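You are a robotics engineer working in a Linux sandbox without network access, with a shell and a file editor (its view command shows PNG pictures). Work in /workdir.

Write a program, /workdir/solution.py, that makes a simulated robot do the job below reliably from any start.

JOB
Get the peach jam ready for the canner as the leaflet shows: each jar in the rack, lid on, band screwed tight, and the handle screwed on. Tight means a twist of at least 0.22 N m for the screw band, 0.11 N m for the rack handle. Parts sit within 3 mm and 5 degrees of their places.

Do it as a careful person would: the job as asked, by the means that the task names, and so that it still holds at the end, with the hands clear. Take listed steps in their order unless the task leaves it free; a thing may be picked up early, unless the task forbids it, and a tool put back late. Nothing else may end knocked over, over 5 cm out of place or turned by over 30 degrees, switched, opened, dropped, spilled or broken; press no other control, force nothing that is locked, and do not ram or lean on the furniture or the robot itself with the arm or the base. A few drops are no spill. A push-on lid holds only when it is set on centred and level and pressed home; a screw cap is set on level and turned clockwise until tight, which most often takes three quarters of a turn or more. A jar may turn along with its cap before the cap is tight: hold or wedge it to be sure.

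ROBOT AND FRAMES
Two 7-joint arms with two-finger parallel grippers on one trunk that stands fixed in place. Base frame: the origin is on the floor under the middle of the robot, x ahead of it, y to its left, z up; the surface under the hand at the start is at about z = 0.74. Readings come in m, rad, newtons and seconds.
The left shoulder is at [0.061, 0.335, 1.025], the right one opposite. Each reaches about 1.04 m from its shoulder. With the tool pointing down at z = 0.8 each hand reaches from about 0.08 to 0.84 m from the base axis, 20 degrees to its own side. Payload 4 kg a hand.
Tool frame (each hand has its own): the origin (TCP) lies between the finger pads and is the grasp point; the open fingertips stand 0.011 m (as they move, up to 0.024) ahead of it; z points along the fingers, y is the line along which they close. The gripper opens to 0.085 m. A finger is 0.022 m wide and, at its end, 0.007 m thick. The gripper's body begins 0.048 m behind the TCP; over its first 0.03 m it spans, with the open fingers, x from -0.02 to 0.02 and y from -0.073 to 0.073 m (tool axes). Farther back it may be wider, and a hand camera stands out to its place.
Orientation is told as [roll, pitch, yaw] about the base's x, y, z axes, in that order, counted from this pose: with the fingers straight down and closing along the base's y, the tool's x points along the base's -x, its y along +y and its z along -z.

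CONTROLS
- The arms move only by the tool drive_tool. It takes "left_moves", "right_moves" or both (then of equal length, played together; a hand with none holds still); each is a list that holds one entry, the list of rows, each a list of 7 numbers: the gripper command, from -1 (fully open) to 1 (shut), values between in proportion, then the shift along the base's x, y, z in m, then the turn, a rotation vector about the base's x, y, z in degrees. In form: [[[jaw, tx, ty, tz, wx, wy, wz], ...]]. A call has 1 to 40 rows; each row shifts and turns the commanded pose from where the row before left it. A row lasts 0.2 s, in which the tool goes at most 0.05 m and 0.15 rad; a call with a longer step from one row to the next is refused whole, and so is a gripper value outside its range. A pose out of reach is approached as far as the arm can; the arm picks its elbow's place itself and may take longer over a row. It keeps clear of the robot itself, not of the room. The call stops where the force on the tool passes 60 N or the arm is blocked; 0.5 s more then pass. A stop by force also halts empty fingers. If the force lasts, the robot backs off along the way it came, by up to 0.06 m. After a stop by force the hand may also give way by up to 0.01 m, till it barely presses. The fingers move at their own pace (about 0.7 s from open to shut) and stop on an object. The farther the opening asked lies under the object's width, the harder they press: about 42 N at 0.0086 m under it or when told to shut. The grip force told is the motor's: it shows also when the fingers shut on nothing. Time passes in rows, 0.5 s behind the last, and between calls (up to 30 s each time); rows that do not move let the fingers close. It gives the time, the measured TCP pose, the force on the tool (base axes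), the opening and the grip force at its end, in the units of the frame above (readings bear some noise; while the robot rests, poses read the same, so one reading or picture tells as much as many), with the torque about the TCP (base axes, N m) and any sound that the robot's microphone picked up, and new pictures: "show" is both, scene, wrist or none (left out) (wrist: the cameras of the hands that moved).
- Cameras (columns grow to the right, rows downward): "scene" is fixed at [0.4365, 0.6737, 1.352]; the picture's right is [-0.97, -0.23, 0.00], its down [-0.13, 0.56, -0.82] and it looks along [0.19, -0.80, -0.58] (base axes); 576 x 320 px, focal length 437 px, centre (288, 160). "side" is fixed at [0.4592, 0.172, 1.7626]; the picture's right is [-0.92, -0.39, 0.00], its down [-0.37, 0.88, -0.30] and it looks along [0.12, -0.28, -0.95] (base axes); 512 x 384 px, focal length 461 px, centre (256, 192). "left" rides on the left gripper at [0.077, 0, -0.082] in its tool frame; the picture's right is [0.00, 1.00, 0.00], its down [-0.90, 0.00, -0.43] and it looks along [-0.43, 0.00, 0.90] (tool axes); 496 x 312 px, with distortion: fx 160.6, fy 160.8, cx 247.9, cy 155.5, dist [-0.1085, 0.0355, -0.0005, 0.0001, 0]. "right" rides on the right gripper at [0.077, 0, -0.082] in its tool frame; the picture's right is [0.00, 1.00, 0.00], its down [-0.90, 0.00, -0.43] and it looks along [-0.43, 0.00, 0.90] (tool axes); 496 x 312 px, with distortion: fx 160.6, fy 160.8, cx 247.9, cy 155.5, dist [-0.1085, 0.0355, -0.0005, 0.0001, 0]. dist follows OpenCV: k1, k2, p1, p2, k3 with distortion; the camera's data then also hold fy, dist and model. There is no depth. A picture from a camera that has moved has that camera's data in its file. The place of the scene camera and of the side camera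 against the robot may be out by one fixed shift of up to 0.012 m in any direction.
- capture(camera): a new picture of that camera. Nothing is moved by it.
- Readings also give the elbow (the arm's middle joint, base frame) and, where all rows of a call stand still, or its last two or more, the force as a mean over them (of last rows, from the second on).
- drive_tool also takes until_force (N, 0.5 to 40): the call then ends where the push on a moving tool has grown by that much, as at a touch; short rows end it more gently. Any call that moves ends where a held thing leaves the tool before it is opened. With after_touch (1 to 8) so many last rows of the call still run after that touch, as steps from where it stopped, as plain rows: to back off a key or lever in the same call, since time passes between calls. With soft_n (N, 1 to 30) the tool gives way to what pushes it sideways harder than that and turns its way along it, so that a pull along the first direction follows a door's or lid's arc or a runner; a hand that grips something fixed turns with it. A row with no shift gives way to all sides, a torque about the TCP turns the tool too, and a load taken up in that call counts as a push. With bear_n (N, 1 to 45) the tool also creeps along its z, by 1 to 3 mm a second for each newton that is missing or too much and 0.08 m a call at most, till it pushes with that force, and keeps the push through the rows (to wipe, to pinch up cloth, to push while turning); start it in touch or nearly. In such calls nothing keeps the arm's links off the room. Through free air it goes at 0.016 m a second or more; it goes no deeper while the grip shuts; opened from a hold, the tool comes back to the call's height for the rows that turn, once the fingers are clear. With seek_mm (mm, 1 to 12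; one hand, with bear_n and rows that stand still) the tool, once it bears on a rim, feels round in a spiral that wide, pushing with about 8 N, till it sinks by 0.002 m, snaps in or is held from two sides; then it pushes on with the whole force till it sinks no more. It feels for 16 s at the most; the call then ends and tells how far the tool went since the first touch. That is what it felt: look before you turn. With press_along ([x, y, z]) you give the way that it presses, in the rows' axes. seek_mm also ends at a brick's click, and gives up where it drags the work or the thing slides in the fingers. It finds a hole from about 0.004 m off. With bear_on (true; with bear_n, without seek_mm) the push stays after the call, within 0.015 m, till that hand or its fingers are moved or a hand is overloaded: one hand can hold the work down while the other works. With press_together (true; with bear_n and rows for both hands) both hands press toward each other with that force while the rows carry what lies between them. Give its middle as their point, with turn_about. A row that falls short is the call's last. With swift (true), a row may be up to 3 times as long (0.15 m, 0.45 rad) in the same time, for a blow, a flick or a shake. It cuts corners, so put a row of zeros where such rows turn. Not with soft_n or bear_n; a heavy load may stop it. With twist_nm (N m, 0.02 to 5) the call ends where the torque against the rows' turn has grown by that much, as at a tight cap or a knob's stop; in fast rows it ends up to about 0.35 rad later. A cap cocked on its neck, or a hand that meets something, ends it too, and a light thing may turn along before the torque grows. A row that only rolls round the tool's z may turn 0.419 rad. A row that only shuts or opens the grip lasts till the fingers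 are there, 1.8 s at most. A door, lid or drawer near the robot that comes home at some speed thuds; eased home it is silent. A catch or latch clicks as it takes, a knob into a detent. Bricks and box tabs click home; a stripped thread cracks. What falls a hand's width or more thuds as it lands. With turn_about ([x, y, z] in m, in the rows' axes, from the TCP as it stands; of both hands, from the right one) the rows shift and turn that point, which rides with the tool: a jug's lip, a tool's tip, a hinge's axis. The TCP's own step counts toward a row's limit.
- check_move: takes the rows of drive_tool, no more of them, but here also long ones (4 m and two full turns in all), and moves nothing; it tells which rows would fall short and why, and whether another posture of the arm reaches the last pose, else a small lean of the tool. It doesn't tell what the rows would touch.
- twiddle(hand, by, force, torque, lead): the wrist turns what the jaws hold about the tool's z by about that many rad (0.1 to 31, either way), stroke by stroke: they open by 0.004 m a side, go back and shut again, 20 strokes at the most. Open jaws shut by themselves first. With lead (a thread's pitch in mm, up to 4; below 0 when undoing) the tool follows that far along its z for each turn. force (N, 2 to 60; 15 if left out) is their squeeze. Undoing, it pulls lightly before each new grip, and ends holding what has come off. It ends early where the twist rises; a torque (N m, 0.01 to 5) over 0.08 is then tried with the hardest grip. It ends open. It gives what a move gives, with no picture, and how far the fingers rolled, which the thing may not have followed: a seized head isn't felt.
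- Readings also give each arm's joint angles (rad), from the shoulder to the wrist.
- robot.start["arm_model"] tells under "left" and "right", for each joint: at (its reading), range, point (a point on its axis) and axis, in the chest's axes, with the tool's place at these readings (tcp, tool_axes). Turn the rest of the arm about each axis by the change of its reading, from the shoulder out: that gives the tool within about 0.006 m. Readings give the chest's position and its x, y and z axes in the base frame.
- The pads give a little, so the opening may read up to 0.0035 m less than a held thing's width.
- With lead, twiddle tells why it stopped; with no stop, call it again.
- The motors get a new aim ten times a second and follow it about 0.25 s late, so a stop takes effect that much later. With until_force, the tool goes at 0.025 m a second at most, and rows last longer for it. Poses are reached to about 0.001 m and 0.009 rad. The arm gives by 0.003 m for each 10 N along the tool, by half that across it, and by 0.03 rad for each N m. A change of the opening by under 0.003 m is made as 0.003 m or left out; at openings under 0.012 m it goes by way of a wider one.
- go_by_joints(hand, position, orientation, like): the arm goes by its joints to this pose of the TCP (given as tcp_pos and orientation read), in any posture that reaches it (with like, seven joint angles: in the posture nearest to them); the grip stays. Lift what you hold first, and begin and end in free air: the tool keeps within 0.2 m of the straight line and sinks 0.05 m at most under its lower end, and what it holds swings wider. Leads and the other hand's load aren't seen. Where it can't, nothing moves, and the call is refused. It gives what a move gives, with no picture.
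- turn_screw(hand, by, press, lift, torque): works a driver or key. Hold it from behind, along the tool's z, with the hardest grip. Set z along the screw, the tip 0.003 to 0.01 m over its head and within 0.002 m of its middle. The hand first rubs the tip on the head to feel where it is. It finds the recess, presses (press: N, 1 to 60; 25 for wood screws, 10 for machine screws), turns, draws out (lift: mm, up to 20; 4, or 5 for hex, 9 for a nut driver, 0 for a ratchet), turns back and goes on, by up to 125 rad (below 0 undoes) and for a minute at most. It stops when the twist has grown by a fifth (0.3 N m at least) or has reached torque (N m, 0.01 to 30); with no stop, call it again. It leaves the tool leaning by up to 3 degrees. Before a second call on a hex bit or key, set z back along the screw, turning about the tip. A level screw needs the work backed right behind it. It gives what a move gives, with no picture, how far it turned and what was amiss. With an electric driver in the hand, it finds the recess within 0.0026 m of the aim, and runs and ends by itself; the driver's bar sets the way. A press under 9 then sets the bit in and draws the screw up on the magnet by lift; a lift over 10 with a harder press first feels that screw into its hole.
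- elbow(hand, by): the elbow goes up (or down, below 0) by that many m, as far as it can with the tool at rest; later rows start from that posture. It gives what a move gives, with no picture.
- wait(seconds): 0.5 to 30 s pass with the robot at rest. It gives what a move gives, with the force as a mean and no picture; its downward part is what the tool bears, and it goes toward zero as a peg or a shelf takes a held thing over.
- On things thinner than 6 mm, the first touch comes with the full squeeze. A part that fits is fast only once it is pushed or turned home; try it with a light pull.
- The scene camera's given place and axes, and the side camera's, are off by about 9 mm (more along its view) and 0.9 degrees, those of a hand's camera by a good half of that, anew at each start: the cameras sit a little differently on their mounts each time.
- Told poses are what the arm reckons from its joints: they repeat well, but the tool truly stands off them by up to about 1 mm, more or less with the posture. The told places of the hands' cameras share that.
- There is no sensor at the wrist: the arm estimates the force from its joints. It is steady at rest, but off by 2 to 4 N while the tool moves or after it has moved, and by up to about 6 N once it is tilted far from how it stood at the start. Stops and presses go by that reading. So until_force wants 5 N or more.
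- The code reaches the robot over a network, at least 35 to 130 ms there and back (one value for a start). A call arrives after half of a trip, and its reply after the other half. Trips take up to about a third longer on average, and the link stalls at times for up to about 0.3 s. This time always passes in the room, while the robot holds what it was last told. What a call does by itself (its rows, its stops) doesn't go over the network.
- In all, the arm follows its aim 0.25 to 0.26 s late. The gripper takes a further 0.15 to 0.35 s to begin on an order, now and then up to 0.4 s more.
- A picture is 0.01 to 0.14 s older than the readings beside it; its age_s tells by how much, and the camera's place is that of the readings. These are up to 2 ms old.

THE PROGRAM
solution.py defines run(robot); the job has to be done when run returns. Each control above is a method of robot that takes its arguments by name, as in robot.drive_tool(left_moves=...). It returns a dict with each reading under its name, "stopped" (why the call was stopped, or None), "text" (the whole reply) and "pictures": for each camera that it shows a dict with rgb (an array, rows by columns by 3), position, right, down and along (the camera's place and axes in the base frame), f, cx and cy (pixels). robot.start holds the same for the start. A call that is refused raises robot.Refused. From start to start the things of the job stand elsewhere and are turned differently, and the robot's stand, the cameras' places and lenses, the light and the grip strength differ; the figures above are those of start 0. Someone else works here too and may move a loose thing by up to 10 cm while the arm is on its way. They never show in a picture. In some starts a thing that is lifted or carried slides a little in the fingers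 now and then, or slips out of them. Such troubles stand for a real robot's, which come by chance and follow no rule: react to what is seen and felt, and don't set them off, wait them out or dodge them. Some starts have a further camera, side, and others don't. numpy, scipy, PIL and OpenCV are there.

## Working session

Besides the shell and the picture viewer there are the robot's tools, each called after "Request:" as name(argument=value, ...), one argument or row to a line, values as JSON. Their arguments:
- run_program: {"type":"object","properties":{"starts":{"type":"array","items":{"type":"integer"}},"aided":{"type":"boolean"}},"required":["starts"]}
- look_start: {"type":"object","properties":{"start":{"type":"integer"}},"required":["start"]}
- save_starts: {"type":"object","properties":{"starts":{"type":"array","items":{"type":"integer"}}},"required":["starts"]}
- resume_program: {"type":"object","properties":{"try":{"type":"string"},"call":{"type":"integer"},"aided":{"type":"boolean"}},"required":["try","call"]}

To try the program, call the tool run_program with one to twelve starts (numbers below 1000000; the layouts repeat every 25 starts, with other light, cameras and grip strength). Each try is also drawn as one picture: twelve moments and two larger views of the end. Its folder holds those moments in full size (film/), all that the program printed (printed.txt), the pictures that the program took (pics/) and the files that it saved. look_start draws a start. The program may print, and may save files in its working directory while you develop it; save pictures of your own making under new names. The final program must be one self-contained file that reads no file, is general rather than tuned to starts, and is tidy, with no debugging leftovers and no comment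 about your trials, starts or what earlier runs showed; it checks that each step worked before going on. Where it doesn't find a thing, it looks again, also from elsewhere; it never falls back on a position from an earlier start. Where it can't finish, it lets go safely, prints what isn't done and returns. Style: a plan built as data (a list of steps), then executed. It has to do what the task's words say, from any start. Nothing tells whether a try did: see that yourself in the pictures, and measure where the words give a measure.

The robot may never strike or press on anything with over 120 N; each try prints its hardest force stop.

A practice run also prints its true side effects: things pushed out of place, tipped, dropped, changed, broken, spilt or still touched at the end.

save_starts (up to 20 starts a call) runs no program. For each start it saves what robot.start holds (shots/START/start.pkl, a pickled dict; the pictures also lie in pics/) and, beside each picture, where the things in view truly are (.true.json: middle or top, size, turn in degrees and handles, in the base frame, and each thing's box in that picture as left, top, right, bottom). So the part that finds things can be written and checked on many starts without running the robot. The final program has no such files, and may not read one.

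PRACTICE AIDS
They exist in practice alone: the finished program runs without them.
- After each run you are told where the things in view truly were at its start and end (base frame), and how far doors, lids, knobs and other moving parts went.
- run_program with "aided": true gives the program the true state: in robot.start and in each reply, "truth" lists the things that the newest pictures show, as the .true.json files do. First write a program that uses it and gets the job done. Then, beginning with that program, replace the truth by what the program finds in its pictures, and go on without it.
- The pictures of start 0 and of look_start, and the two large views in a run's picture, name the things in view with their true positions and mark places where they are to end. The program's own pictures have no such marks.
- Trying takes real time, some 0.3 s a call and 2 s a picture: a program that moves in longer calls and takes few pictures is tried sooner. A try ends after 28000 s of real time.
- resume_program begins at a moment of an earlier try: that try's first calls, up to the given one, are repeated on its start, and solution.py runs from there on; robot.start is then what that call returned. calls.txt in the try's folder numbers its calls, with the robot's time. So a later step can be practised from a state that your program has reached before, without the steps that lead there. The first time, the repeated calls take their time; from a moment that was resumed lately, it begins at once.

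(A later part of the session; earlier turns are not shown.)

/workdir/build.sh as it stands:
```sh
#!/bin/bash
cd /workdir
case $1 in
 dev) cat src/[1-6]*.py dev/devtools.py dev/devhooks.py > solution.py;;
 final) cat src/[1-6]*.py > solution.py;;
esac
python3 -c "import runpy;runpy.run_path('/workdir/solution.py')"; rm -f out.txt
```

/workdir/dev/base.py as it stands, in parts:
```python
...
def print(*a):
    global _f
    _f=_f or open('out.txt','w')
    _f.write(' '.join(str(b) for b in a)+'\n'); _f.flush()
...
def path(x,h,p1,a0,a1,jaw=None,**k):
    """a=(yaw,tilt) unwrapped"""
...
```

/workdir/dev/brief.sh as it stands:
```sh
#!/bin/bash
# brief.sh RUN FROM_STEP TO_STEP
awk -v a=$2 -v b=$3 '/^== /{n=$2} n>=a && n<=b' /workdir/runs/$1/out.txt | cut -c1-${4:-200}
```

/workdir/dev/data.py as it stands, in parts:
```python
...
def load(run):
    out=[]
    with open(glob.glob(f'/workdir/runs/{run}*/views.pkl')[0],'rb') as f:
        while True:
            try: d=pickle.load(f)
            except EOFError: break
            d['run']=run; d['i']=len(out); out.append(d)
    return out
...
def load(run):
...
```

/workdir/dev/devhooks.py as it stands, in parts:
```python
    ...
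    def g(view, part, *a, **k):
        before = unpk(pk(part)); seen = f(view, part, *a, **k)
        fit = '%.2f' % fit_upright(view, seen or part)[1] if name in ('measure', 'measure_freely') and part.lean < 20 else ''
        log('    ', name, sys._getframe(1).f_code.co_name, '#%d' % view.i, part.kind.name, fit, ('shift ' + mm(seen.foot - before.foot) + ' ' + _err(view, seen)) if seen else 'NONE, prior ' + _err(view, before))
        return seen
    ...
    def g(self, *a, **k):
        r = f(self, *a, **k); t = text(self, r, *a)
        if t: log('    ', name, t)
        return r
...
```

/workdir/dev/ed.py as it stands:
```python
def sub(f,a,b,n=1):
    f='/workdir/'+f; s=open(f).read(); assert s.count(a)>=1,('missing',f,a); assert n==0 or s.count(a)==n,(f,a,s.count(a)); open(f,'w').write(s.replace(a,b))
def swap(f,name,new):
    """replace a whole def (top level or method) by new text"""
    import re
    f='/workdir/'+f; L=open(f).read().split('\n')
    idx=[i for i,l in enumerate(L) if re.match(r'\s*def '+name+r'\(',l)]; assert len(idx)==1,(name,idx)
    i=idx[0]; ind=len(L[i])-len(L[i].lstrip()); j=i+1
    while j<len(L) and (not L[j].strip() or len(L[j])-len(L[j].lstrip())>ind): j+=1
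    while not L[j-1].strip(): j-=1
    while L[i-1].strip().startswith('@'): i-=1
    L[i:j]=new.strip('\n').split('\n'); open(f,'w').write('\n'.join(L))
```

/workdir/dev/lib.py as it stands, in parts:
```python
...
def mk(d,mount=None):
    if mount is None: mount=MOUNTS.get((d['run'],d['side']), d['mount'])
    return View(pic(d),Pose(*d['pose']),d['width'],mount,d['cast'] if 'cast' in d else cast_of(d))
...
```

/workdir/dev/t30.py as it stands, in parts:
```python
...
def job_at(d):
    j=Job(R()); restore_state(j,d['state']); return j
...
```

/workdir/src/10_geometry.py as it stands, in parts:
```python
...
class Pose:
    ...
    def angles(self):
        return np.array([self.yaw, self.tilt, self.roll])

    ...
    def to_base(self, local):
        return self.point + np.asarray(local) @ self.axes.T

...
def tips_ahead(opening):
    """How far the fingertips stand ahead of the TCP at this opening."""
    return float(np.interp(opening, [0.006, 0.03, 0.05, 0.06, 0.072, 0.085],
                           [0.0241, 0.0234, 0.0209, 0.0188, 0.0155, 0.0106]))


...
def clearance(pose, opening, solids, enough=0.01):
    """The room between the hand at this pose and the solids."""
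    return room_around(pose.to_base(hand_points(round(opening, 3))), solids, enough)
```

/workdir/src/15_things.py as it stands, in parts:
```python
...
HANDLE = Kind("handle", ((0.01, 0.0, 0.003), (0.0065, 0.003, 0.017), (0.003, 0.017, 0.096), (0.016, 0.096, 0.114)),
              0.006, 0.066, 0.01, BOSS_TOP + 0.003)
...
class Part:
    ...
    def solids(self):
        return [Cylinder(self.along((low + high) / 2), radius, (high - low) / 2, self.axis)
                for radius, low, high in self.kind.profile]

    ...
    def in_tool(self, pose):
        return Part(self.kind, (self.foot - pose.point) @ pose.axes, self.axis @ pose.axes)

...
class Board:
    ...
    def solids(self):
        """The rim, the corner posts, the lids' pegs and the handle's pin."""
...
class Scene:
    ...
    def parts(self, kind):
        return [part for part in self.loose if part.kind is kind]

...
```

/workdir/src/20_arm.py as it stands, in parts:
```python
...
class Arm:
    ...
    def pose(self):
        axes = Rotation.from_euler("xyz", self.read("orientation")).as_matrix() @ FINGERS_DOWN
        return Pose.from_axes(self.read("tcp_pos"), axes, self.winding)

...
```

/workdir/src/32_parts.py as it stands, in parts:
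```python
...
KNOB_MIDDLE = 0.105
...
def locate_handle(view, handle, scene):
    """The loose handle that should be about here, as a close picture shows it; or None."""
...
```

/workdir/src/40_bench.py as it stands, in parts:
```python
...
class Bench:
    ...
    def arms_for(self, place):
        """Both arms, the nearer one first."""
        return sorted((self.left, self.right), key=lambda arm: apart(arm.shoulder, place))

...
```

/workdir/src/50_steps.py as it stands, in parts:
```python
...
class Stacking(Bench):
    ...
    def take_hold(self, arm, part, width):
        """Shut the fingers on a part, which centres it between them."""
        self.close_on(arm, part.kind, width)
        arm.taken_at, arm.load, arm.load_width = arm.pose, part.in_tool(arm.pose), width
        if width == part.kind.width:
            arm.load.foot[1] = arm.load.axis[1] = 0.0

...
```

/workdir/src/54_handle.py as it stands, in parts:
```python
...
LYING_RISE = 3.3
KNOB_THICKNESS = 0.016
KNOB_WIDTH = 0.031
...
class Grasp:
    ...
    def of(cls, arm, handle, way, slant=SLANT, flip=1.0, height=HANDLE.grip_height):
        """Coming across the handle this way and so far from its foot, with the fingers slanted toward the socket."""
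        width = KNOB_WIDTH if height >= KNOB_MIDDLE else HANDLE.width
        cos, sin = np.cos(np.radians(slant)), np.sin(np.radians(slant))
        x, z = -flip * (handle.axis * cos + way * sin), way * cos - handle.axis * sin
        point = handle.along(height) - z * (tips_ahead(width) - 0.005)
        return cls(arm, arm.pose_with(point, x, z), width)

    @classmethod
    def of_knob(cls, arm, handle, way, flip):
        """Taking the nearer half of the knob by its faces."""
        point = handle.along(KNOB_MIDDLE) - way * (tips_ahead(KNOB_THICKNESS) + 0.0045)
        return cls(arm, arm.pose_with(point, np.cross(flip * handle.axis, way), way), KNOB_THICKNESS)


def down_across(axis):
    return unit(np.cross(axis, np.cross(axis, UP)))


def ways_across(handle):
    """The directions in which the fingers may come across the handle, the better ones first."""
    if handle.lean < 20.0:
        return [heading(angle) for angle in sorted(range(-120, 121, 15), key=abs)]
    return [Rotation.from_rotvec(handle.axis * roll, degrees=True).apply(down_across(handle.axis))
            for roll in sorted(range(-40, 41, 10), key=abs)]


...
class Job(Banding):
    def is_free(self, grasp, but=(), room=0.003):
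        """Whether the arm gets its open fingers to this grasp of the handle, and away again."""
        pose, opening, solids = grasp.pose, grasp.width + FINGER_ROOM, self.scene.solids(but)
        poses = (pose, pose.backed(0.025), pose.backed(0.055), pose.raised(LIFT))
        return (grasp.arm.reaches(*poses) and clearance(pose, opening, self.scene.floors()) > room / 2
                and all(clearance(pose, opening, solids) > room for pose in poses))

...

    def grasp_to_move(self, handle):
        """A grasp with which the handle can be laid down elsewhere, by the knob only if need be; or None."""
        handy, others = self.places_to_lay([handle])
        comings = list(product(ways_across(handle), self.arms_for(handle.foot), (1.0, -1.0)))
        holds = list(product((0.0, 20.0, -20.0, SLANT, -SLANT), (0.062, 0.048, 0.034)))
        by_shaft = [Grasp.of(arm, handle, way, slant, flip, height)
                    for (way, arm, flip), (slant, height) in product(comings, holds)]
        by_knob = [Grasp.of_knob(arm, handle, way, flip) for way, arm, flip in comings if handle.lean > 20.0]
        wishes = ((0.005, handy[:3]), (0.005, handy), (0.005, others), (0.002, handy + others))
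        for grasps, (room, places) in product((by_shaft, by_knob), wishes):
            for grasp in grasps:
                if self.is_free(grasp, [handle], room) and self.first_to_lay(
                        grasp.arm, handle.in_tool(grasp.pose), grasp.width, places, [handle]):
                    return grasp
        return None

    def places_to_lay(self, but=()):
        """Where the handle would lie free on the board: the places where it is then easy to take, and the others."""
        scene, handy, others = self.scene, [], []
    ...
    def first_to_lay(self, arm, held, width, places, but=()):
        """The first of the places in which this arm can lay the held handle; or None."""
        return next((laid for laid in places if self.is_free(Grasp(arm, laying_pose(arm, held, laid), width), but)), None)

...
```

```bash
cd /workdir && python3 - <<'E'
import sys; sys.path.insert(0,'dev')
from ed import *
swap('src/54_handle.py','grasp_to_move','''
    def grasp_to_move(self, handle):
        """A grasp with which the handle can be laid down elsewhere, by the knob's faces only if need be; or None."""
        handy, others = self.places_to_lay([handle])
        comings = list(product(ways_across(handle), self.arms_for(handle.foot), (1.0, -1.0)))
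        slants = sorted(range(-40, 41, 10), key=abs)
        firm = [Grasp.of(arm, handle, way, slant, flip, height)
                for heights in ((0.062, 0.048, 0.076, 0.034), (KNOB_MIDDLE + 0.001,))
                for (way, arm, flip), slant, height in product(comings, slants, heights)]
        weak = [Grasp.of_faces(arm, handle, way, flip) for way, arm, flip in comings if handle.lean > 20.0]
        wishes = ((0.005, handy[:3]), (0.005, handy), (0.005, others), (0.002, handy + others))
        for grasps, (room, places) in product((firm, weak), wishes):
            for grasp in grasps:
                if self.is_free(grasp, [handle], room) and self.first_to_lay(
                        grasp.arm, handle.in_tool(grasp.pose), grasp.width, places, [handle]):
                    return grasp
        return None
''')
sub('src/54_handle.py','def of_knob(','def of_faces(')
sub('src/54_handle.py','KNOB_THICKNESS = 0.016','KNOB_THICKNESS = 0.017')
sub('src/50_steps.py','''        if width == part.kind.width:
            arm.load.foot[1]''','''        if abs(arm.load.axis[1]) < 0.5:
            arm.load.foot[1]''')
E
cd dev && cat > t47.py <<'E'
from t30 import *
for run in ['032_start110','032_start111','032_start131','032_start125','027_start17','027_start9','029_start5','032_start102','032_start107','032_start113','032_start147','032_start145','032_start23','032_start24','032_start103','029_start12','029_start15']:
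    D=load(run); k=[d['i'] for d in D if 'see_handle' in d['tag']][0]; d=D[k]
    j=job_at(d); h=j.scene.parts(HANDLE)[0]; v=mk(d,d['mount']); s=locate_handle(v,h,j.scene)
    if s: h.foot,h.axis=s.foot,s.axis
    t=time.time(); g=j.grasp_to_move(h); 
    tips=g.pose.to_base([0,0,tips_ahead(g.width)-0.005])
    print(run,g.arm.side,g.width,g.pose.angles.round(),'at',round(float((tips-h.foot)@h.axis),3),round(time.time()-t),flush=True)
E
time python3 t47.py
```

```text
032_start110 right 0.006 [-58.   9.  10.] at 0.076 1
032_start111 right 0.031 [-126.   -1.  -10.] at 0.106 3
032_start131 right 0.006 [-124.   -7.   20.] at 0.076 1
032_start125 right 0.006 [-105.    3.   20.] at 0.076 1
027_start17 right 0.031 [-268.    8.    0.] at 0.106 1
027_start9 right 0.031 [-27.   9.   0.] at 0.106 1
029_start5 right 0.006 [-161.    1.    0.] at 0.062 1
032_start102 right 0.006 [-211.  -12.   -0.] at 0.048 1
032_start107 right 0.006 [-138.   -2.    0.] at 0.034 1
032_start113 right 0.006 [-304.   19.    0.] at 0.076 1
032_start147 right 0.006 [ 6. 23.  0.] at 0.034 3
032_start145 right 0.031 [-41.   8.  -0.] at 0.106 1
032_start23 right 0.006 [-51.  -1.   0.] at 0.062 1
032_start24 right 0.006 [-105.    3.   10.] at 0.062 1
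032_start103 right 0.006 [-291.    3.    0.] at 0.062 1
029_start12 right 0.006 [-187.   -3.   10.] at 0.062 1
029_start15 right 0.006 [-277.    3.  -10.] at 0.062 1
real	0m30.531s
user	0m29.721s
sys	0m0.501s
```

```bash
cd /workdir && python3 - <<'E'
import sys; sys.path.insert(0,'dev')
from ed import *
sub('src/54_handle.py','''                if self.is_free(grasp, [handle], room) and self.first_to_lay(
                        grasp.arm, handle.in_tool(grasp.pose), grasp.width, places, [handle]):
''','''                if (self.is_free(grasp, [handle], room) and grasp.fits(handle)
                        and self.first_to_lay(grasp.arm, handle.in_tool(grasp.pose), grasp.width, places, [handle])):
''')
sub('src/54_handle.py','''way), KNOB_THICKNESS)
''','''way), KNOB_THICKNESS)

    def fits(self, handle):
        """Whether the closing fingers meet no other piece of the handle first."""
        return clearance(self.pose, self.width + 0.004, handle.solids()) > 0.001
''')
E
cd dev && python3 t47.py && cd .. && ./build.sh dev
```

```text
032_start110 right 0.006 [-58.   9.  10.] at 0.076 1
032_start111 right 0.031 [-126.   -1.  -10.] at 0.106 4
032_start131 right 0.006 [-124.   -7.   20.] at 0.076 1
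032_start125 right 0.006 [-105.    3.   20.] at 0.076 1
027_start17 right 0.031 [-268.    8.    0.] at 0.106 1
027_start9 right 0.031 [-27.   9.   0.] at 0.106 1
029_start5 right 0.006 [-161.    1.    0.] at 0.062 1
032_start102 right 0.006 [-211.  -12.   -0.] at 0.048 1
032_start107 right 0.006 [-138.   -2.    0.] at 0.034 1
032_start113 right 0.006 [-304.   19.    0.] at 0.076 1
032_start147 right 0.006 [ 6. 23.  0.] at 0.034 3
032_start145 right 0.031 [-41.   8.  -0.] at 0.106 2
032_start23 right 0.006 [-51.  -1.   0.] at 0.062 1
032_start24 right 0.006 [-105.    3.   10.] at 0.062 1
032_start103 right 0.006 [-291.    3.    0.] at 0.062 1
029_start12 right 0.006 [-187.   -3.   10.] at 0.062 1
029_start15 right 0.006 [-277.    3.  -10.] at 0.062 1
```

Request:
run_program(
  starts=[111,131,42,34,45,48,35,75,27,32],
  aided=true,
)

```text
start 111: the program ran to its end; ended at 1126 s after 605 calls; force stops 0; side effects: none; picture: runs/034_start111/film.png
truly, at the start (base frame, m): small canning rack middle [0.716, 0.145, 0.757], turned -94.0 degrees; little peach jam jar middle [0.683, 0.449, 0.775], turned -85.0 degrees; flat canning lid middle [0.587, -0.022, 0.763], turned -90.0 degrees; little peach jam jar middle [0.691, 0.358, 0.775], turned -85.0 degrees; flat canning lid middle [0.587, -0.1, 0.763], turned -90.0 degrees; little peach jam jar middle [0.593, 0.441, 0.775], turned -85.0 degrees; flat canning lid middle [0.665, -0.022, 0.763], turned -90.0 degrees; little peach jam jar middle [0.601, 0.35, 0.775], turned -85.0 degrees; flat canning lid middle [0.665, -0.1, 0.763], turned -90.0 degrees; screw band middle [0.498, -0.169, 0.747], turned 68.0 degrees; screw band middle [0.665, -0.178, 0.755], turned -90.0 degrees;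 screw band middle [0.743, -0.022, 0.755], turned -90.0 degrees; screw band middle [0.743, -0.1, 0.755], turned -90.0 degrees; rack handle middle [0.742, -0.199, 0.757], turned -126.0 degrees; blue enamel jar tray middle [0.642, 0.4, 0.745], turned -85.0 degrees; lid drying board middle [0.665, -0.1, 0.753], turned -90.0 degrees
truly, at the end (base frame, m): small canning rack middle [0.686, 0.145, 0.757], turned -101.0 degrees; little peach jam jar middle [0.652, 0.193, 0.78], turned 138.0 degrees; flat canning lid middle [0.735, 0.178, 0.811], turned 142.0 degrees; little peach jam jar middle [0.638, 0.111, 0.78], turned 138.0 degrees; flat canning lid middle [0.719, 0.096, 0.811], turned 142.0 degrees; little peach jam jar middle [0.736, 0.179, 0.78], turned 149.0 degrees; flat canning lid middle [0.638, 0.11, 0.811], turned 142.0 degrees; little peach jam jar middle [0.72, 0.096, 0.78], turned 79.0 degrees; flat canning lid middle [0.652, 0.193, 0.811], turned 141.0 degrees; screw band middle [0.736, 0.179, 0.807], turned 116.0 degrees; screw band middle [0.72, 0.096, 0.807], turned -3.0 degrees; screw band middle [0.638, 0.111, 0.807], turned -40.0 degrees; screw band middle [0.652, 0.193, 0.807], turned -40.0 degrees; rack handle middle [0.686, 0.145, 0.818], turned 126.0 degrees; blue enamel jar tray middle [0.642, 0.4, 0.745], turned -85.0 degrees; water bottle middle [0.65, 0.86, 0.906], turned 90.0 degrees
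The jars are ready for the canner.

start 131: the program ran to its end; ended at 1154 s after 646 calls; force stops 0; side effects: none; picture: runs/034_start131/film.png
truly, at the start (base frame, m): small canning rack middle [0.719, 0.029, 0.757], turned -87.0 degrees; little peach jam jar middle [0.696, 0.292, 0.775], turned -93.0 degrees; flat canning lid middle [0.587, -0.172, 0.763], turned -90.0 degrees; little peach jam jar middle [0.691, 0.201, 0.775], turned -93.0 degrees; flat canning lid middle [0.587, -0.25, 0.763], turned -90.0 degrees; little peach jam jar middle [0.606, 0.297, 0.775], turned -93.0 degrees; flat canning lid middle [0.665, -0.172, 0.763], turned -90.0 degrees; little peach jam jar middle [0.6, 0.207, 0.775], turned -93.0 degrees; flat canning lid middle [0.665, -0.25, 0.763], turned -90.0 degrees; screw band middle [0.51, -0.287, 0.747], turned 114.0 degrees; screw band middle [0.739, -0.34, 0.755], turned -116.0 degrees; screw band middle [0.743, -0.172, 0.755], turned -90.0 degrees; screw band middle [0.743, -0.25, 0.755], turned -90.0 degrees; rack handle middle [0.888, -0.328, 0.753], turned 144.0 degrees; lid drying board middle [0.665, -0.25, 0.753], turned -90.0 degrees; blue enamel jar tray middle [0.648, 0.249, 0.745], turned -93.0 degrees
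truly, at the end (base frame, m): small canning rack middle [0.686, 0.032, 0.757], turned -93.0 degrees; little peach jam jar middle [0.641, -0.008, 0.78], turned 83.0 degrees; flat canning lid middle [0.725, -0.012, 0.811], turned 133.0 degrees; little peach jam jar middle [0.646, 0.077, 0.78], turned 148.0 degrees; flat canning lid middle [0.731, 0.072, 0.811], turned 144.0 degrees; little peach jam jar middle [0.725, -0.012, 0.78], turned 120.0 degrees; flat canning lid middle [0.646, 0.076, 0.811], turned 153.0 degrees; little peach jam jar middle [0.731, 0.072, 0.78], turned 141.0 degrees; flat canning lid middle [0.641, -0.008, 0.811], turned 156.0 degrees; screw band middle [0.731, 0.072, 0.807], turned 162.0 degrees; screw band middle [0.725, -0.012, 0.807], turned -37.0 degrees; screw band middle [0.641, -0.008, 0.807], turned -27.0 degrees; screw band middle [0.646, 0.077, 0.807], turned -32.0 degrees; rack handle middle [0.686, 0.032, 0.818], turned -153.0 degrees; water bottle middle [0.65, 0.71, 0.906], turned 90.0 degrees; pill dish middle [0.37, 0.73, 0.81], turned 0.0 degrees
The jars are ready for the canner.

start 42: the program ran to its end; ended at 1248 s after 671 calls; force stops 0; side effects: none; picture: runs/034_start42/film.png
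truly, at the start (base frame, m): small canning rack middle [0.706, -0.042, 0.757], turned -78.0 degrees; little peach jam jar middle [0.7, 0.243, 0.775], turned -90.0 degrees; flat canning lid middle [0.616, -0.237, 0.763], turned -89.0 degrees; little peach jam jar middle [0.7, 0.152, 0.775], turned -90.0 degrees; flat canning lid middle [0.617, -0.315, 0.763], turned -89.0 degrees; little peach jam jar middle [0.609, 0.243, 0.775], turned -90.0 degrees; flat canning lid middle [0.694, -0.236, 0.763], turned -89.0 degrees; little peach jam jar middle [0.609, 0.152, 0.775], turned -90.0 degrees; flat canning lid middle [0.695, -0.314, 0.763], turned -89.0 degrees; screw band middle [0.618, -0.393, 0.755], turned -89.0 degrees; screw band middle [0.696, -0.392, 0.755], turned -89.0 degrees; screw band middle [0.772, -0.235, 0.755], turned -89.0 degrees; screw band middle [0.773, -0.313, 0.755], turned -89.0 degrees; rack handle middle [0.759, -0.409, 0.758], turned -86.0 degrees; blue enamel jar tray middle [0.655, 0.198, 0.745], turned -90.0 degrees; lid drying board middle [0.695, -0.314, 0.753], turned -89.0 degrees
truly, at the end (base frame, m): small canning rack middle [0.674, -0.041, 0.757], turned -82.0 degrees; little peach jam jar middle [0.639, -0.088, 0.78], turned 155.0 degrees; flat canning lid middle [0.709, 0.008, 0.811], turned 148.0 degrees; little peach jam jar middle [0.625, -0.005, 0.78], turned 152.0 degrees; flat canning lid middle [0.722, -0.076, 0.811], turned 147.0 degrees; little peach jam jar middle [0.71, 0.007, 0.78], turned 149.0 degrees; flat canning lid middle [0.639, -0.088, 0.811], turned 154.0 degrees; little peach jam jar middle [0.722, -0.076, 0.78], turned 119.0 degrees; flat canning lid middle [0.625, -0.005, 0.811], turned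 151.0 degrees; screw band middle [0.71, 0.007, 0.807], turned -87.0 degrees; screw band middle [0.722, -0.076, 0.807], turned -36.0 degrees; screw band middle [0.625, -0.005, 0.807], turned -32.0 degrees; screw band middle [0.639, -0.088, 0.807], turned -29.0 degrees; rack handle middle [0.674, -0.041, 0.818], turned 155.0 degrees; lid middle [0.65, 0.66, 1.01], turned 90.0 degrees; water bottle middle [0.65, 0.66, 0.906], turned 90.0 degrees
Trouble in 'set the far left jar in its place': the jar has slipped from the left hand.
The jars are ready for the canner.

start 34: the program ran to its end; ended at 1150 s after 642 calls; force stops 0; side effects: none; picture: runs/034_start34/film.png
truly, at the start (base frame, m): small canning rack middle [0.698, 0.113, 0.757], turned -90.0 degrees; little peach jam jar middle [0.683, 0.399, 0.775], turned -81.0 degrees; flat canning lid middle [0.602, -0.066, 0.763], turned -92.0 degrees; little peach jam jar middle [0.697, 0.309, 0.775], turned -81.0 degrees; flat canning lid middle [0.599, -0.144, 0.763], turned -92.0 degrees; little peach jam jar middle [0.593, 0.386, 0.775], turned -81.0 degrees; flat canning lid middle [0.68, -0.069, 0.763], turned -92.0 degrees; little peach jam jar middle [0.607, 0.296, 0.775], turned -81.0 degrees; flat canning lid middle [0.677, -0.147, 0.763], turned -92.0 degrees; screw band middle [0.664, -0.319, 0.747], turned -103.0 degrees; screw band middle [0.674, -0.225, 0.755], turned -92.0 degrees; screw band middle [0.758, -0.072, 0.755], turned -92.0 degrees; screw band middle [0.755, -0.15, 0.755], turned -92.0 degrees; rack handle middle [0.758, -0.268, 0.758], turned -102.0 degrees; lid drying board middle [0.677, -0.147, 0.753], turned -92.0 degrees; blue enamel jar tray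 middle [0.645, 0.348, 0.745], turned -81.0 degrees
truly, at the end (base frame, m): small canning rack middle [0.667, 0.108, 0.757], turned -92.0 degrees; little peach jam jar middle [0.627, 0.152, 0.78], turned 137.0 degrees; flat canning lid middle [0.708, 0.064, 0.811], turned 146.0 degrees; little peach jam jar middle [0.623, 0.068, 0.78], turned 160.0 degrees; flat canning lid middle [0.711, 0.148, 0.811], turned 162.0 degrees; little peach jam jar middle [0.711, 0.148, 0.78], turned 160.0 degrees; flat canning lid middle [0.624, 0.068, 0.811], turned 81.0 degrees; little peach jam jar middle [0.708, 0.064, 0.78], turned 96.0 degrees; flat canning lid middle [0.627, 0.152, 0.811], turned 145.0 degrees; screw band middle [0.711, 0.148, 0.807], turned 52.0 degrees; screw band middle [0.708, 0.064, 0.807], turned 25.0 degrees; screw band middle [0.623, 0.068, 0.807], turned -81.0 degrees; screw band middle [0.627, 0.152, 0.807], turned -40.0 degrees; rack handle middle [0.667, 0.108, 0.818], turned 121.0 degrees; blue enamel jar tray middle [0.645, 0.348, 0.745], turned -81.0 degrees; lid middle [0.65, 0.81, 1.01], turned 90.0 degrees
Trouble in 'set the near right band on its jar': the band is not where it was.
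The jars are ready for the canner.

start 45: the program ran to its end; ended at 1096 s after 611 calls; force stops 0; side effects: none; picture: runs/034_start45/film.png
truly, at the start (base frame, m): small canning rack middle [0.694, 0.035, 0.757], turned -89.0 degrees; little peach jam jar middle [0.7, 0.295, 0.775], turned -90.0 degrees; flat canning lid middle [0.587, -0.172, 0.763], turned -90.0 degrees; little peach jam jar middle [0.7, 0.205, 0.775], turned -90.0 degrees; flat canning lid middle [0.587, -0.25, 0.763], turned -90.0 degrees; little peach jam jar middle [0.61, 0.295, 0.775], turned -90.0 degrees; flat canning lid middle [0.665, -0.172, 0.763], turned -90.0 degrees; little peach jam jar middle [0.61, 0.205, 0.775], turned -90.0 degrees; flat canning lid middle [0.665, -0.25, 0.763], turned -90.0 degrees; screw band middle [0.618, -0.433, 0.747], turned 147.0 degrees; screw band middle [0.665, -0.328, 0.755], turned -90.0 degrees; screw band middle [0.743, -0.172, 0.755], turned -90.0 degrees; screw band middle [0.83, -0.262, 0.747], turned 103.0 degrees; rack handle middle [0.673, -0.113, 0.758], turned -169.0 degrees; lid drying board middle [0.665, -0.25, 0.753], turned -90.0 degrees; blue enamel jar tray middle [0.655, 0.25, 0.745], turned -90.0 degrees
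truly, at the end (base frame, m): small canning rack middle [0.661, 0.034, 0.757], turned -89.0 degrees; little peach jam jar middle [0.619, 0.075, 0.78], turned 167.0 degrees; flat canning lid middle [0.703, 0.078, 0.811], turned 146.0 degrees; little peach jam jar middle [0.62, -0.008, 0.78], turned 155.0 degrees; flat canning lid middle [0.704, -0.006, 0.811], turned 144.0 degrees; little peach jam jar middle [0.704, -0.007, 0.78], turned 144.0 degrees; flat canning lid middle [0.618, 0.075, 0.811], turned 107.0 degrees; little peach jam jar middle [0.703, 0.077, 0.78], turned 134.0 degrees; flat canning lid middle [0.62, -0.008, 0.811], turned 159.0 degrees; screw band middle [0.703, 0.077, 0.807], turned -127.0 degrees; screw band middle [0.704, -0.007, 0.807], turned -40.0 degrees; screw band middle [0.619, 0.075, 0.807], turned -27.0 degrees; screw band middle [0.62, -0.008, 0.807], turned 164.0 degrees; rack handle middle [0.661, 0.034, 0.818], turned 157.0 degrees; water bottle middle [0.65, 0.71, 0.906], turned 90.0 degrees; pill dish middle [0.37, 0.73, 0.81], turned 0.0 degrees
The jars are ready for the canner.

start 48: the program ran to its end; ended at 1112 s after 641 calls; force stops 0; side effects: none; picture: runs/034_start48/film.png
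truly, at the start (base frame, m): small canning rack middle [0.67, 0.061, 0.757], turned -81.0 degrees; little peach jam jar middle [0.65, 0.345, 0.775], turned -90.0 degrees; flat canning lid middle [0.537, -0.122, 0.763], turned -90.0 degrees; little peach jam jar middle [0.65, 0.255, 0.775], turned -90.0 degrees; flat canning lid middle [0.537, -0.2, 0.763], turned -90.0 degrees; little peach jam jar middle [0.56, 0.345, 0.775], turned -90.0 degrees; flat canning lid middle [0.615, -0.122, 0.763], turned -90.0 degrees; little peach jam jar middle [0.56, 0.255, 0.775], turned -90.0 degrees; flat canning lid middle [0.615, -0.2, 0.763], turned -90.0 degrees; screw band middle [0.547, -0.374, 0.747], turned 138.0 degrees; screw band middle [0.615, -0.278, 0.755], turned -90.0 degrees; screw band middle [0.697, -0.109, 0.755], turned -104.0 degrees; screw band middle [0.693, -0.2, 0.755], turned -90.0 degrees; rack handle middle [0.759, -0.293, 0.757], turned -51.0 degrees; lid drying board middle [0.615, -0.2, 0.753], turned -90.0 degrees; blue enamel jar tray middle [0.605, 0.3, 0.745], turned -90.0 degrees
truly, at the end (base frame, m): small canning rack middle [0.637, 0.06, 0.757], turned -82.0 degrees; little peach jam jar middle [0.591, 0.096, 0.78], turned 131.0 degrees; flat canning lid middle [0.686, 0.025, 0.811], turned 147.0 degrees; little peach jam jar middle [0.602, 0.014, 0.78], turned 152.0 degrees; flat canning lid middle [0.674, 0.107, 0.811], turned 151.0 degrees; little peach jam jar middle [0.674, 0.107, 0.78], turned 152.0 degrees; flat canning lid middle [0.59, 0.096, 0.811], turned 147.0 degrees; little peach jam jar middle [0.686, 0.025, 0.78], turned 88.0 degrees; flat canning lid middle [0.602, 0.013, 0.811], turned 152.0 degrees; screw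 band middle [0.674, 0.107, 0.807], turned -164.0 degrees; screw band middle [0.686, 0.025, 0.807], turned -46.0 degrees; screw band middle [0.602, 0.014, 0.807], turned -45.0 degrees; screw band middle [0.591, 0.096, 0.807], turned -46.0 degrees; rack handle middle [0.637, 0.06, 0.818], turned 122.0 degrees; blue enamel jar tray middle [0.605, 0.3, 0.745], turned -90.0 degrees; water bottle middle [0.6, 0.76, 0.906], turned 90.0 degrees
The jars are ready for the canner.

start 35: the program ran to its end; ended at 1098 s after 609 calls; force stops 0; side effects: none; picture: runs/034_start35/film.png
truly, at the start (base frame, m): small canning rack middle [0.704, 0.167, 0.757], turned -87.0 degrees; little peach jam jar middle [0.7, 0.445, 0.775], turned -90.0 degrees; flat canning lid middle [0.6, -0.023, 0.763], turned -92.0 degrees; little peach jam jar middle [0.7, 0.355, 0.775], turned -90.0 degrees; flat canning lid middle [0.597, -0.101, 0.763], turned -92.0 degrees; little peach jam jar middle [0.61, 0.445, 0.775], turned -90.0 degrees; flat canning lid middle [0.678, -0.025, 0.763], turned -92.0 degrees; little peach jam jar middle [0.61, 0.355, 0.775], turned -90.0 degrees; flat canning lid middle [0.675, -0.103, 0.763], turned -92.0 degrees; screw band middle [0.503, -0.211, 0.747], turned -156.0 degrees; screw band middle [0.746, -0.177, 0.755], turned -177.0 degrees; screw band middle [0.756, -0.028, 0.755], turned -92.0 degrees; screw band middle [0.753, -0.106, 0.755], turned -92.0 degrees; rack handle middle [0.814, -0.187, 0.757], turned -136.0 degrees; lid drying board middle [0.675, -0.103, 0.753], turned -92.0 degrees; blue enamel jar tray middle [0.655, 0.4, 0.745], turned -90.0 degrees
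truly, at the end (base frame, m): small canning rack middle [0.673, 0.166, 0.757], turned -89.0 degrees; little peach jam jar middle [0.63, 0.207, 0.78], turned 151.0 degrees; flat canning lid middle [0.717, 0.125, 0.811], turned 147.0 degrees; little peach jam jar middle [0.633, 0.123, 0.78], turned 150.0 degrees; flat canning lid middle [0.714, 0.21, 0.811], turned 172.0 degrees; little peach jam jar middle [0.713, 0.21, 0.78], turned 147.0 degrees; flat canning lid middle [0.632, 0.122, 0.811], turned 148.0 degrees; flat canning lid middle [0.631, 0.207, 0.811], turned 148.0 degrees; screw band middle [0.713, 0.21, 0.807], turned -107.0 degrees; screw band middle [0.717, 0.125, 0.807], turned -122.0 degrees; screw band middle [0.633, 0.123, 0.807], turned -36.0 degrees; screw band middle [0.63, 0.207, 0.807], turned 21.0 degrees; rack handle middle [0.673, 0.166, 0.818], turned 119.0 degrees; blue enamel jar tray middle [0.655, 0.4, 0.745], turned -90.0 degrees; water bottle middle [0.65, 0.86, 0.906], turned 90.0 degrees
The jars are ready for the canner.

start 75: the program ran to its end; ended at 1257 s after 707 calls; force stops 0; side effects: none; picture: runs/034_start75/film.png
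truly, at the start (base frame, m): small canning rack middle [0.716, -0.019, 0.757], turned -89.0 degrees; little peach jam jar middle [0.691, 0.24, 0.775], turned -90.0 degrees; flat canning lid middle [0.609, -0.21, 0.763], turned -96.0 degrees; little peach jam jar middle [0.69, 0.149, 0.775], turned -90.0 degrees; flat canning lid middle [0.601, -0.287, 0.763], turned -96.0 degrees; little peach jam jar middle [0.6, 0.24, 0.775], turned -90.0 degrees; flat canning lid middle [0.686, -0.218, 0.763], turned -96.0 degrees; little peach jam jar middle [0.6, 0.149, 0.775], turned -90.0 degrees; flat canning lid middle [0.678, -0.295, 0.763], turned -96.0 degrees; screw band middle [0.503, -0.353, 0.747], turned -112.0 degrees; screw band middle [0.681, -0.378, 0.755], turned -138.0 degrees; screw band middle [0.764, -0.226, 0.755], turned -96.0 degrees; screw band middle [0.756, -0.304, 0.755], turned -96.0 degrees; rack handle middle [0.874, -0.391, 0.753], turned 172.0 degrees; lid drying board middle [0.678, -0.296, 0.753], turned -96.0 degrees; blue enamel jar tray middle [0.645, 0.195, 0.745], turned -90.0 degrees
truly, at the end (base frame, m): small canning rack middle [0.682, -0.019, 0.757], turned -92.0 degrees; little peach jam jar middle [0.639, -0.059, 0.78], turned 83.0 degrees; flat canning lid middle [0.724, -0.062, 0.811], turned 143.0 degrees; little peach jam jar middle [0.641, 0.024, 0.78], turned 152.0 degrees; flat canning lid middle [0.726, 0.022, 0.811], turned 150.0 degrees; little peach jam jar middle [0.724, -0.062, 0.78], turned 108.0 degrees; flat canning lid middle [0.639, -0.059, 0.811], turned 146.0 degrees; little peach jam jar middle [0.726, 0.022, 0.78], turned 157.0 degrees; flat canning lid middle [0.641, 0.024, 0.811], turned 128.0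 degrees; screw band middle [0.726, 0.022, 0.807], turned -40.0 degrees; screw band middle [0.724, -0.062, 0.807], turned -82.0 degrees; screw band middle [0.639, -0.059, 0.807], turned -39.0 degrees; screw band middle [0.641, 0.024, 0.807], turned -70.0 degrees; rack handle middle [0.682, -0.019, 0.818], turned -51.0 degrees; water bottle middle [0.65, 0.66, 0.906], turned 90.0 degrees; pill dish middle [0.37, 0.68, 0.81], turned 0.0 degrees
Trouble in 'set the near left band on its jar': the band is not where it was.
The jars are ready for the canner.

start 27: the program ran to its end; ended at 1059 s after 590 calls; force stops 0; side effects: none; picture: runs/034_start27/film.png
truly, at the start (base frame, m): small canning rack middle [0.723, 0.071, 0.757], turned -91.0 degrees; little peach jam jar middle [0.69, 0.345, 0.775], turned -91.0 degrees; flat canning lid middle [0.587, -0.122, 0.763], turned -90.0 degrees; little peach jam jar middle [0.688, 0.254, 0.775], turned -91.0 degrees; flat canning lid middle [0.587, -0.2, 0.763], turned -90.0 degrees; little peach jam jar middle [0.6, 0.347, 0.775], turned -91.0 degrees; flat canning lid middle [0.665, -0.122, 0.763], turned -90.0 degrees; little peach jam jar middle [0.598, 0.256, 0.775], turned -91.0 degrees; flat canning lid middle [0.665, -0.2, 0.763], turned -90.0 degrees; screw band middle [0.511, -0.31, 0.747], turned -128.0 degrees; screw band middle [0.665, -0.278, 0.755], turned -90.0 degrees; screw band middle [0.743, -0.122, 0.755], turned -90.0 degrees; screw band middle [0.743, -0.2, 0.755], turned -90.0 degrees; rack handle middle [0.811, -0.276, 0.758], turned -103.0 degrees; lid drying board middle [0.665, -0.2, 0.753], turned -90.0 degrees; blue enamel jar tray middle [0.644, 0.301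, 0.745], turned -91.0 degrees
truly, at the end (base frame, m): small canning rack middle [0.631, 0.082, 0.757], turned -93.0 degrees; little peach jam jar middle [0.588, 0.042, 0.78], turned 147.0 degrees; flat canning lid middle [0.671, 0.038, 0.811], turned 148.0 degrees; little peach jam jar middle [0.592, 0.126, 0.78], turned 147.0 degrees; flat canning lid middle [0.676, 0.122, 0.811], turned 147.0 degrees; little peach jam jar middle [0.672, 0.038, 0.78], turned 143.0 degrees; flat canning lid middle [0.592, 0.126, 0.811], turned 98.0 degrees; little peach jam jar middle [0.676, 0.122, 0.78], turned 146.0 degrees; flat canning lid middle [0.588, 0.042, 0.811], turned 148.0 degrees; screw band middle [0.676, 0.122, 0.807], turned -55.0 degrees; screw band middle [0.672, 0.038, 0.807], turned -38.0 degrees; screw band middle [0.588, 0.042, 0.807], turned -35.0 degrees; screw band middle [0.592, 0.126, 0.807], turned -57.0 degrees; rack handle middle [0.631, 0.082, 0.818], turned 92.0 degrees; blue enamel jar tray middle [0.644, 0.301, 0.745], turned -91.0 degrees; water bottle middle [0.65, 0.76, 0.906], turned 90.0 degrees
The jars are ready for the canner.

start 32: the program ran to its end; ended at 1136 s after 620 calls; force stops 0; side effects: none; picture: runs/034_start32/film.png
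truly, at the start (base frame, m): small canning rack middle [0.623, 0.023, 0.757], turned -95.0 degrees; little peach jam jar middle [0.6, 0.295, 0.775], turned -90.0 degrees; flat canning lid middle [0.487, -0.172, 0.763], turned -90.0 degrees; little peach jam jar middle [0.6, 0.205, 0.775], turned -90.0 degrees; flat canning lid middle [0.487, -0.25, 0.763], turned -90.0 degrees; little peach jam jar middle [0.51, 0.295, 0.775], turned -90.0 degrees; flat canning lid middle [0.565, -0.172, 0.763], turned -90.0 degrees; little peach jam jar middle [0.51, 0.205, 0.775], turned -90.0 degrees; flat canning lid middle [0.565, -0.25, 0.763], turned -90.0 degrees; screw band middle [0.665, -0.408, 0.747], turned -77.0 degrees; screw band middle [0.545, -0.341, 0.755], turned -72.0 degrees; screw band middle [0.643, -0.172, 0.755], turned -90.0 degrees; screw band middle [0.643, -0.25, 0.755], turned -90.0 degrees; rack handle middle [0.711, -0.272, 0.758], turned 46.0 degrees; lid drying board middle [0.565, -0.25, 0.753], turned -90.0 degrees; blue enamel jar tray middle [0.555, 0.25, 0.745], turned -90.0 degrees
truly, at the end (base frame, m): small canning rack middle [0.627, 0.025, 0.757], turned -99.0 degrees; little peach jam jar middle [0.58, -0.01, 0.78], turned -180.0 degrees; flat canning lid middle [0.675, 0.059, 0.811], turned 168.0 degrees; little peach jam jar middle [0.593, 0.073, 0.78], turned 151.0 degrees; flat canning lid middle [0.663, -0.024, 0.811], turned 96.0 degrees; little peach jam jar middle [0.675, 0.059, 0.78], turned 151.0 degrees; flat canning lid middle [0.58, -0.011, 0.811], turned 150.0 degrees; little peach jam jar middle [0.663, -0.023, 0.78], turned -152.0 degrees; flat canning lid middle [0.593, 0.073, 0.811], turned 150.0 degrees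; screw band middle [0.58, -0.01, 0.807], turned -21.0 degrees; screw band middle [0.675, 0.059, 0.807], turned 49.0 degrees; screw band middle [0.593, 0.073, 0.807], turned -35.0 degrees; screw band middle [0.663, -0.023, 0.807], turned -37.0 degrees; rack handle middle [0.627, 0.025, 0.818], turned 168.0 degrees; water bottle middle [0.55, 0.71, 0.906], turned 90.0 degrees; blue enamel jar tray middle [0.555, 0.25, 0.745], turned -90.0 degrees
The jars are ready for the canner.
```

```bash
cd /workdir; dev/brief.sh 034_start27 0 8 170 | grep -vE "measure|unfold" | head -40; for d in runs/034_*; do echo $(basename $d); dev/brief.sh $(basename $d) 23 28 130 | grep -E "take|press|first touch|lay_handle|exact|!.*(short|reach)" ; done
```

```text
== 0 take the left hand aside call 0 t 0.0 cpu 1
== 1 take the right hand aside call 3 t 8.8 cpu 1
== 2 find the rack call 6 t 16.9 cpu 1
== 3 check the left hand's camera call 8 t 20.1 cpu 1
== 4 check the right hand's camera call 18 t 34.9 cpu 5
== 5 find the parts call 29 t 58.1 cpu 9
     survey board [ 0.6642 -0.2016  0.753 ] leaflet True missing [0, 0, 0, 0] h[861.4 -306.7] b[665.3 -278.7] b[510.9 -310.5] j[598.0 256.0] b[742.6 -123.5] j[690.0 345.5
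== 6 draw the rack within reach call 41 t 83.3 cpu 22
     exact reach_round left [-0.3 1.3 0.2]0.2 [0.6 -0.2 -0.3]0.1 [-0.9 -0.3 -0.7]0.3 [0.7 0.0 0.7]0.1 j [ 0.5  1.   0.2  0.9 -0.2  1.2  0.4]
== 7 set the far left jar in its place call 55 t 111.7 cpu 22
     feel reach_round short [-1.3] left [140.   0.   0.] F [0.8 1.1 0.3] w 0.0699
     take left [597.4 256.5 744.0] [140.   0.   0.] w 0.0556
     exact line_up left [-0.1 0.8 0.2]0.2 [-0.1 -0.8 -0.6]0.3 [1.3 0.4 0.9]0.5 [-1.2 -0.4 -0.6]0.3 j [ 0.4  1.   0.2  1.  -0.2  1.2  0.5]
     feel lower short [0.5] left [140.   0.   0.] F [ 0.2  1.  -0.6] w 0.0556
== 8 set the far right jar in its place call 80 t 139.2 cpu 26
     take left [599.0 347.4 744.0] [140.  -0.   0.] w 0.0556
     feel lower short [0.6] left [140.  -0.  -0.] F [ 0.9  1.6 -2.3] w 0.0553
034_start111
     take right [776.4 -151.5 758.1] [-126.   -1.   10.] w 0.0068
     feel lay_handle_down short [0.1] right [-180.    3.    0.] F [ 0.6 -0.3  0.8] w 0.0068
     exact reach_round left [-0.7 -0.7 -0.2]0.1 [-0.0 0.8 -0.4]0.3 [-0.3 -1.0 0.4]0.3 [-0.1 0.6 -0.3]0.2 j [ 0.1  1.   0.1  1.1 -0
     exact reach_round right [0.4 -0.3 0.0]0.2 [-0.6 0.8 -0.4]0.2 [-0.4 0.5 1.0]0.3 [0.8 -0.6 -1.0]0.2 j [ 0.6  1.3  0.5  0.5 -1.1
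     take right [691.1 -184.5 758.0] [-179.  -37.    0.] w 0.0068
     press {} foot [2.9 6.3 0.6] F [-2.1 -1.8  7.2] [-20.  50.   0.]
     exact feel_for_stud right [0.5 -0.0 -0.3]0.2 [0.8 0.2 -0.8]0.4 [-1.0 0.2 0.5]0.2 [0.0 -0.3 0.5]0.3 j [1.  1.2 0.1 0.8 0.8 1.1
     press {} foot [-0.2 0.2 -7.4] F [-1.5 -1.9  6.8] [-20.  50.   0.]
     exact reach_round left [-0.1 -0.5 0.2]0.3 [0.2 -0.7 0.9]0.3 [-0.4 0.8 -1.2]0.2 [0.2 0.3 0.3]0.3 j [ 0.2  1.  -0.2  0.8  0.1  
034_start131
     exact reach_round right [1.6 0.2 3.1]0.2 [-0.6 -0.2 -2.1]0.4 [-1.1 -0.0 -1.3]0.1 [1.0 -0.3 0.4]0.2 j [-0.   1.2 -0.1  0.6  0.
     take right [920.9 -281.1 750.1] [-123.   -7.   20.] w 0.0067
     feel lay_handle_down short [0.8] right [-180.   -7.    0.] F [-1.4 -0.8  0.7] w 0.0067
     take right [691.6 -327.3 757.9] [-182.  -37.   -0.] w 0.0067
     press {} foot [2.8 6.8 -2.8] F [ 0.3 -1.3  6.7] [-30.  50.   0.]
     press {} foot [2.1 0.5 -3.0] F [-1.8 -2.5  7.7] [-30.  50.   0.]
   ! 630 the right tool went since the first touch: [-0.0046, 0.003, -0.0084]
     press {'seek_mm': 5.0} foot [-1.6 3.1 -11.2] F [ 1.1 -1.6  0.2] [-30.  50.   1.]
034_start27
     exact reach_round right [-0.4 0.0 0.4]0.1 [0.9 0.4 -1.0]0.1 [-0.4 -0.9 1.0]0.2 [-0.9 0.5 -0.1]0.2 j [ 0.4  1.  -0.   1.1 -0.6
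     exact reach_round right [-0.2 -0.7 -0.5]0.1 [0.0 -0.5 0.0]0.1 [0.0 1.0 0.6]0.6 [0.6 0.1 -0.6]0.2 j [ 0.5  1.3  0.3  0.6  0.5 
     take right [860.4 -307.5 750.3] [-207.  -31.   30.] w 0.0068
     press {} foot [4.2 5.1 -1.7] F [-2.3 -3.7  8. ] [-30.  50.   0.]
     press {} foot [0.7 0.6 -9.5] F [-2.7 -3.8  7.8] [-30.  50.   0.]
     exact reach_round left [-0.9 0.4 0.5]0.1 [0.4 -0.3 -0.7]0.1 [-0.6 -0.3 1.4]0.2 [0.4 0.5 -1.2]0.2 j [ 0.3  0.9 -0.2  1.   0.1 
034_start32
     take right [750.4 -229.2 750.4] [-137.   -3.    0.] w 0.0068
     feel lay_handle_down short [0.4] right [-160.   -7.    0.] F [ 2.2  1.5 -0.3] w 0.0068
     exact reach_round right [-0.3 0.1 -0.7]0.2 [0.1 0.5 0.5]0.2 [-0.0 -1.0 -0.7]0.3 [0.4 0.3 0.3]0.3 j [ 0.1  0.9 -0.   1.4 -1.1 
     exact reach_round left [0.1 0.9 1.3]0.1 [-1.5 -0.9 -1.9]0.1 [1.1 0.5 0.0]0.1 [0.2 -0.9 0.1]0.1 j [ 0.4  1.   0.4  1.  -0.9  1
     exact reach_round left [-0.5 0.1 -0.5]0.3 [0.8 0.5 -0.5]0.5 [-0.3 -0.4 1.1]0.3 [0.6 0.1 -0.2]0.2 j [ 0.1  1.   0.2  1.3 -1.  
     take right [629.5 -288.7 758.1] [-160.  -36.    0.] w 0.0068
     press {} foot [3.5 5.7 -2.2] F [-1.7  0.   7.4] [-30.  50.  -0.]
     press {} foot [1.1 -0.9 -10.0] F [-3.  -2.3  7.4] [-30.  51.   0.]
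034_start34
     take right [808.4 -293.1 749.9] [-206.    8.   -0.] w 0.0317
     feel lay_handle_down short [-0.4] right [-180.    3.    0.] F [-0.5  0.4  3.9] w 0.0317
     take right [702.8 -223.5 758.0] [-180.  -37.    0.] w 0.0068
     exact feel_for_stud right [-0.4 -0.6 -0.1]0.3 [0.4 0.0 -0.7]0.3 [-0.6 0.7 0.4]0.3 [0.4 -0.2 0.7]0.4 j [ 0.9  1.2 -0.3  0.7  1
     press {} foot [2.8 5.8 -1.9] F [-0.1 -1.1  8. ] [-30.  50.  -0.]
     press {} foot [1.1 1.0 -1.6] F [ 1.3 -0.8  7.6] [-30.  51.   0.]
   ! 624 the right tool went since the first touch: [-0.0008, -0.006, -0.0079]
     press {'seek_mm': 5.0} foot [-0.1 -4.0 -9.6] F [ 2.7  1.2 -0.6] [-30.  50.   1.]
034_start35
     take right [785.0 -139.4 758.0] [-58.   9.  10.] w 0.0066
     feel lay_handle_down short [0.6] right [-180.   14.   -0.] F [-1.5 -2.   3.5] w 0.0066
     exact reach_round left [0.0 0.6 -0.3]0.4 [0.2 -0.5 0.6]0.2 [-0.9 0.4 -0.5]0.4 [0.8 -0.4 -0.1]0.2 j [ 0.1  0.8  0.1  1.6 -0.8 
     take right [703.1 -185.1 758.0] [-179.  -37.   -0.] w 0.0066
     press {} foot [2.4 6.4 -1.8] F [-0.4  0.4  7.6] [-20.  50.  -0.]
     press {} foot [0.3 0.1 -9.5] F [-2.7 -2.6  8.3] [-20.  50.  -0.]
034_start42
     take right [763.7 -466.9 750.2] [-267.    8.    0.] w 0.0317
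     feel lay_handle_down short [-0.0] right [-180.    3.   -0.] F [-0.4  0.6  3.3] w 0.0317
     take right [723.9 -393.7 758.3] [-181.  -37.    0.] w 0.0068
     press {} foot [3.2 5.2 -2.2] F [ 0.1 -2.2  6.7] [-30.  50.  -0.]
     press {} foot [-0.6 0.7 -2.1] F [-1.2 -4.   7.2] [-30.  50.  -0.]
   ! 655 the right tool went since the first touch: [-0.0004, 0.0017, -0.008]
     press {'seek_mm': 5.0} foot [-0.1 2.5 -10.1] F [ 0.6 -1.4 -1.1] [-30.  50.   0.]
034_start45
     take right [627.6 -75.8 750.5] [-40.   8.   0.] w 0.0068
     feel lay_handle_down short [-0.1] right [-180.    4.   -0.] F [-0.5 -1.9  1.1] w 0.0068
     exact reach_round right [0.3 -0.5 0.5]0.2 [-0.6 0.4 -0.9]0.3 [0.2 -0.5 0.8]0.2 [-0.7 0.4 -0.5]0.2 j [ 0.2  1.  -0.3  1.1 -0.3
     take right [690.8 -329.7 758.1] [-180.  -37.   -0.] w 0.0068
     press {} foot [4.1 5.6 -2.1] F [-3.5 -2.3  7.4] [-30.  50.   0.]
     press {} foot [0.2 0.3 -9.8] F [-5.6 -2.6  8. ] [-30.  50.   0.]
034_start48
     exact reach_round right [0.8 0.0 2.0]0.3 [-0.8 0.9 -2.4]0.4 [0.8 -1.3 0.5]0.1 [-0.0 -0.1 0.2]0.2 j [-0.1  1.3 -0.5  0.4  0.5 
     take right [728.3 -246.7 758.0] [-50.  -1.  -0.] w 0.0067
     feel lay_handle_down short [0.2] right [-180.    4.    0.] F [-0.3 -1.   0.3] w 0.0067
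     exact reach_round right [1.4 -1.2 -0.1]0.3 [-1.6 0.4 -2.5]0.2 [0.3 -0.6 0.9]0.3 [-1.0 0.4 -0.3]0.3 j [ 0.4  1.   0.   1.  -0.
     take right [643.8 -279.0 757.8] [-180.  -37.   -0.] w 0.0067
     press {} foot [3.7 6.0 -1.3] F [-0.5  1.2  7.5] [-30.  50.   0.]
     exact feel_for_stud right [0.7 -0.9 0.0]0.2 [-0.8 0.4 -1.1]0.3 [0.8 -0.1 1.0]0.3 [0.1 0.8 0.3]0.3 j [ 0.8  1.1 -0.3  1.1  1.2
     press {} foot [0.0 -0.5 -9.1] F [-0.9 -2.4  7.9] [-30.  50.   0.]
     exact reach_round left [-0.7 -0.6 1.1]0.4 [1.0 -0.0 -0.7]0.5 [-0.7 -0.3 0.9]0.3 [0.4 0.2 -0.7]0.1 j [ 0.4  0.9 -0.1  0.9  0.1
034_start75
     take right [891.0 -335.5 750.0] [-105.    4.   20.] w 0.0069
     feel lay_handle_down short [-0.0] right [-180.    3.    0.] F [ 1.2 -0.4  2.4] w 0.0069
     take right [696.9 -364.5 757.9] [-181.  -37.   -0.] w 0.0069
     press {} foot [4.2 5.7 -1.8] F [0.9 0.9 7. ] [-30.  50.   0.]
     press {} foot [0.2 0.7 -9.4] F [-1.2 -1.3  6.9] [-30.  50.   0.]
```

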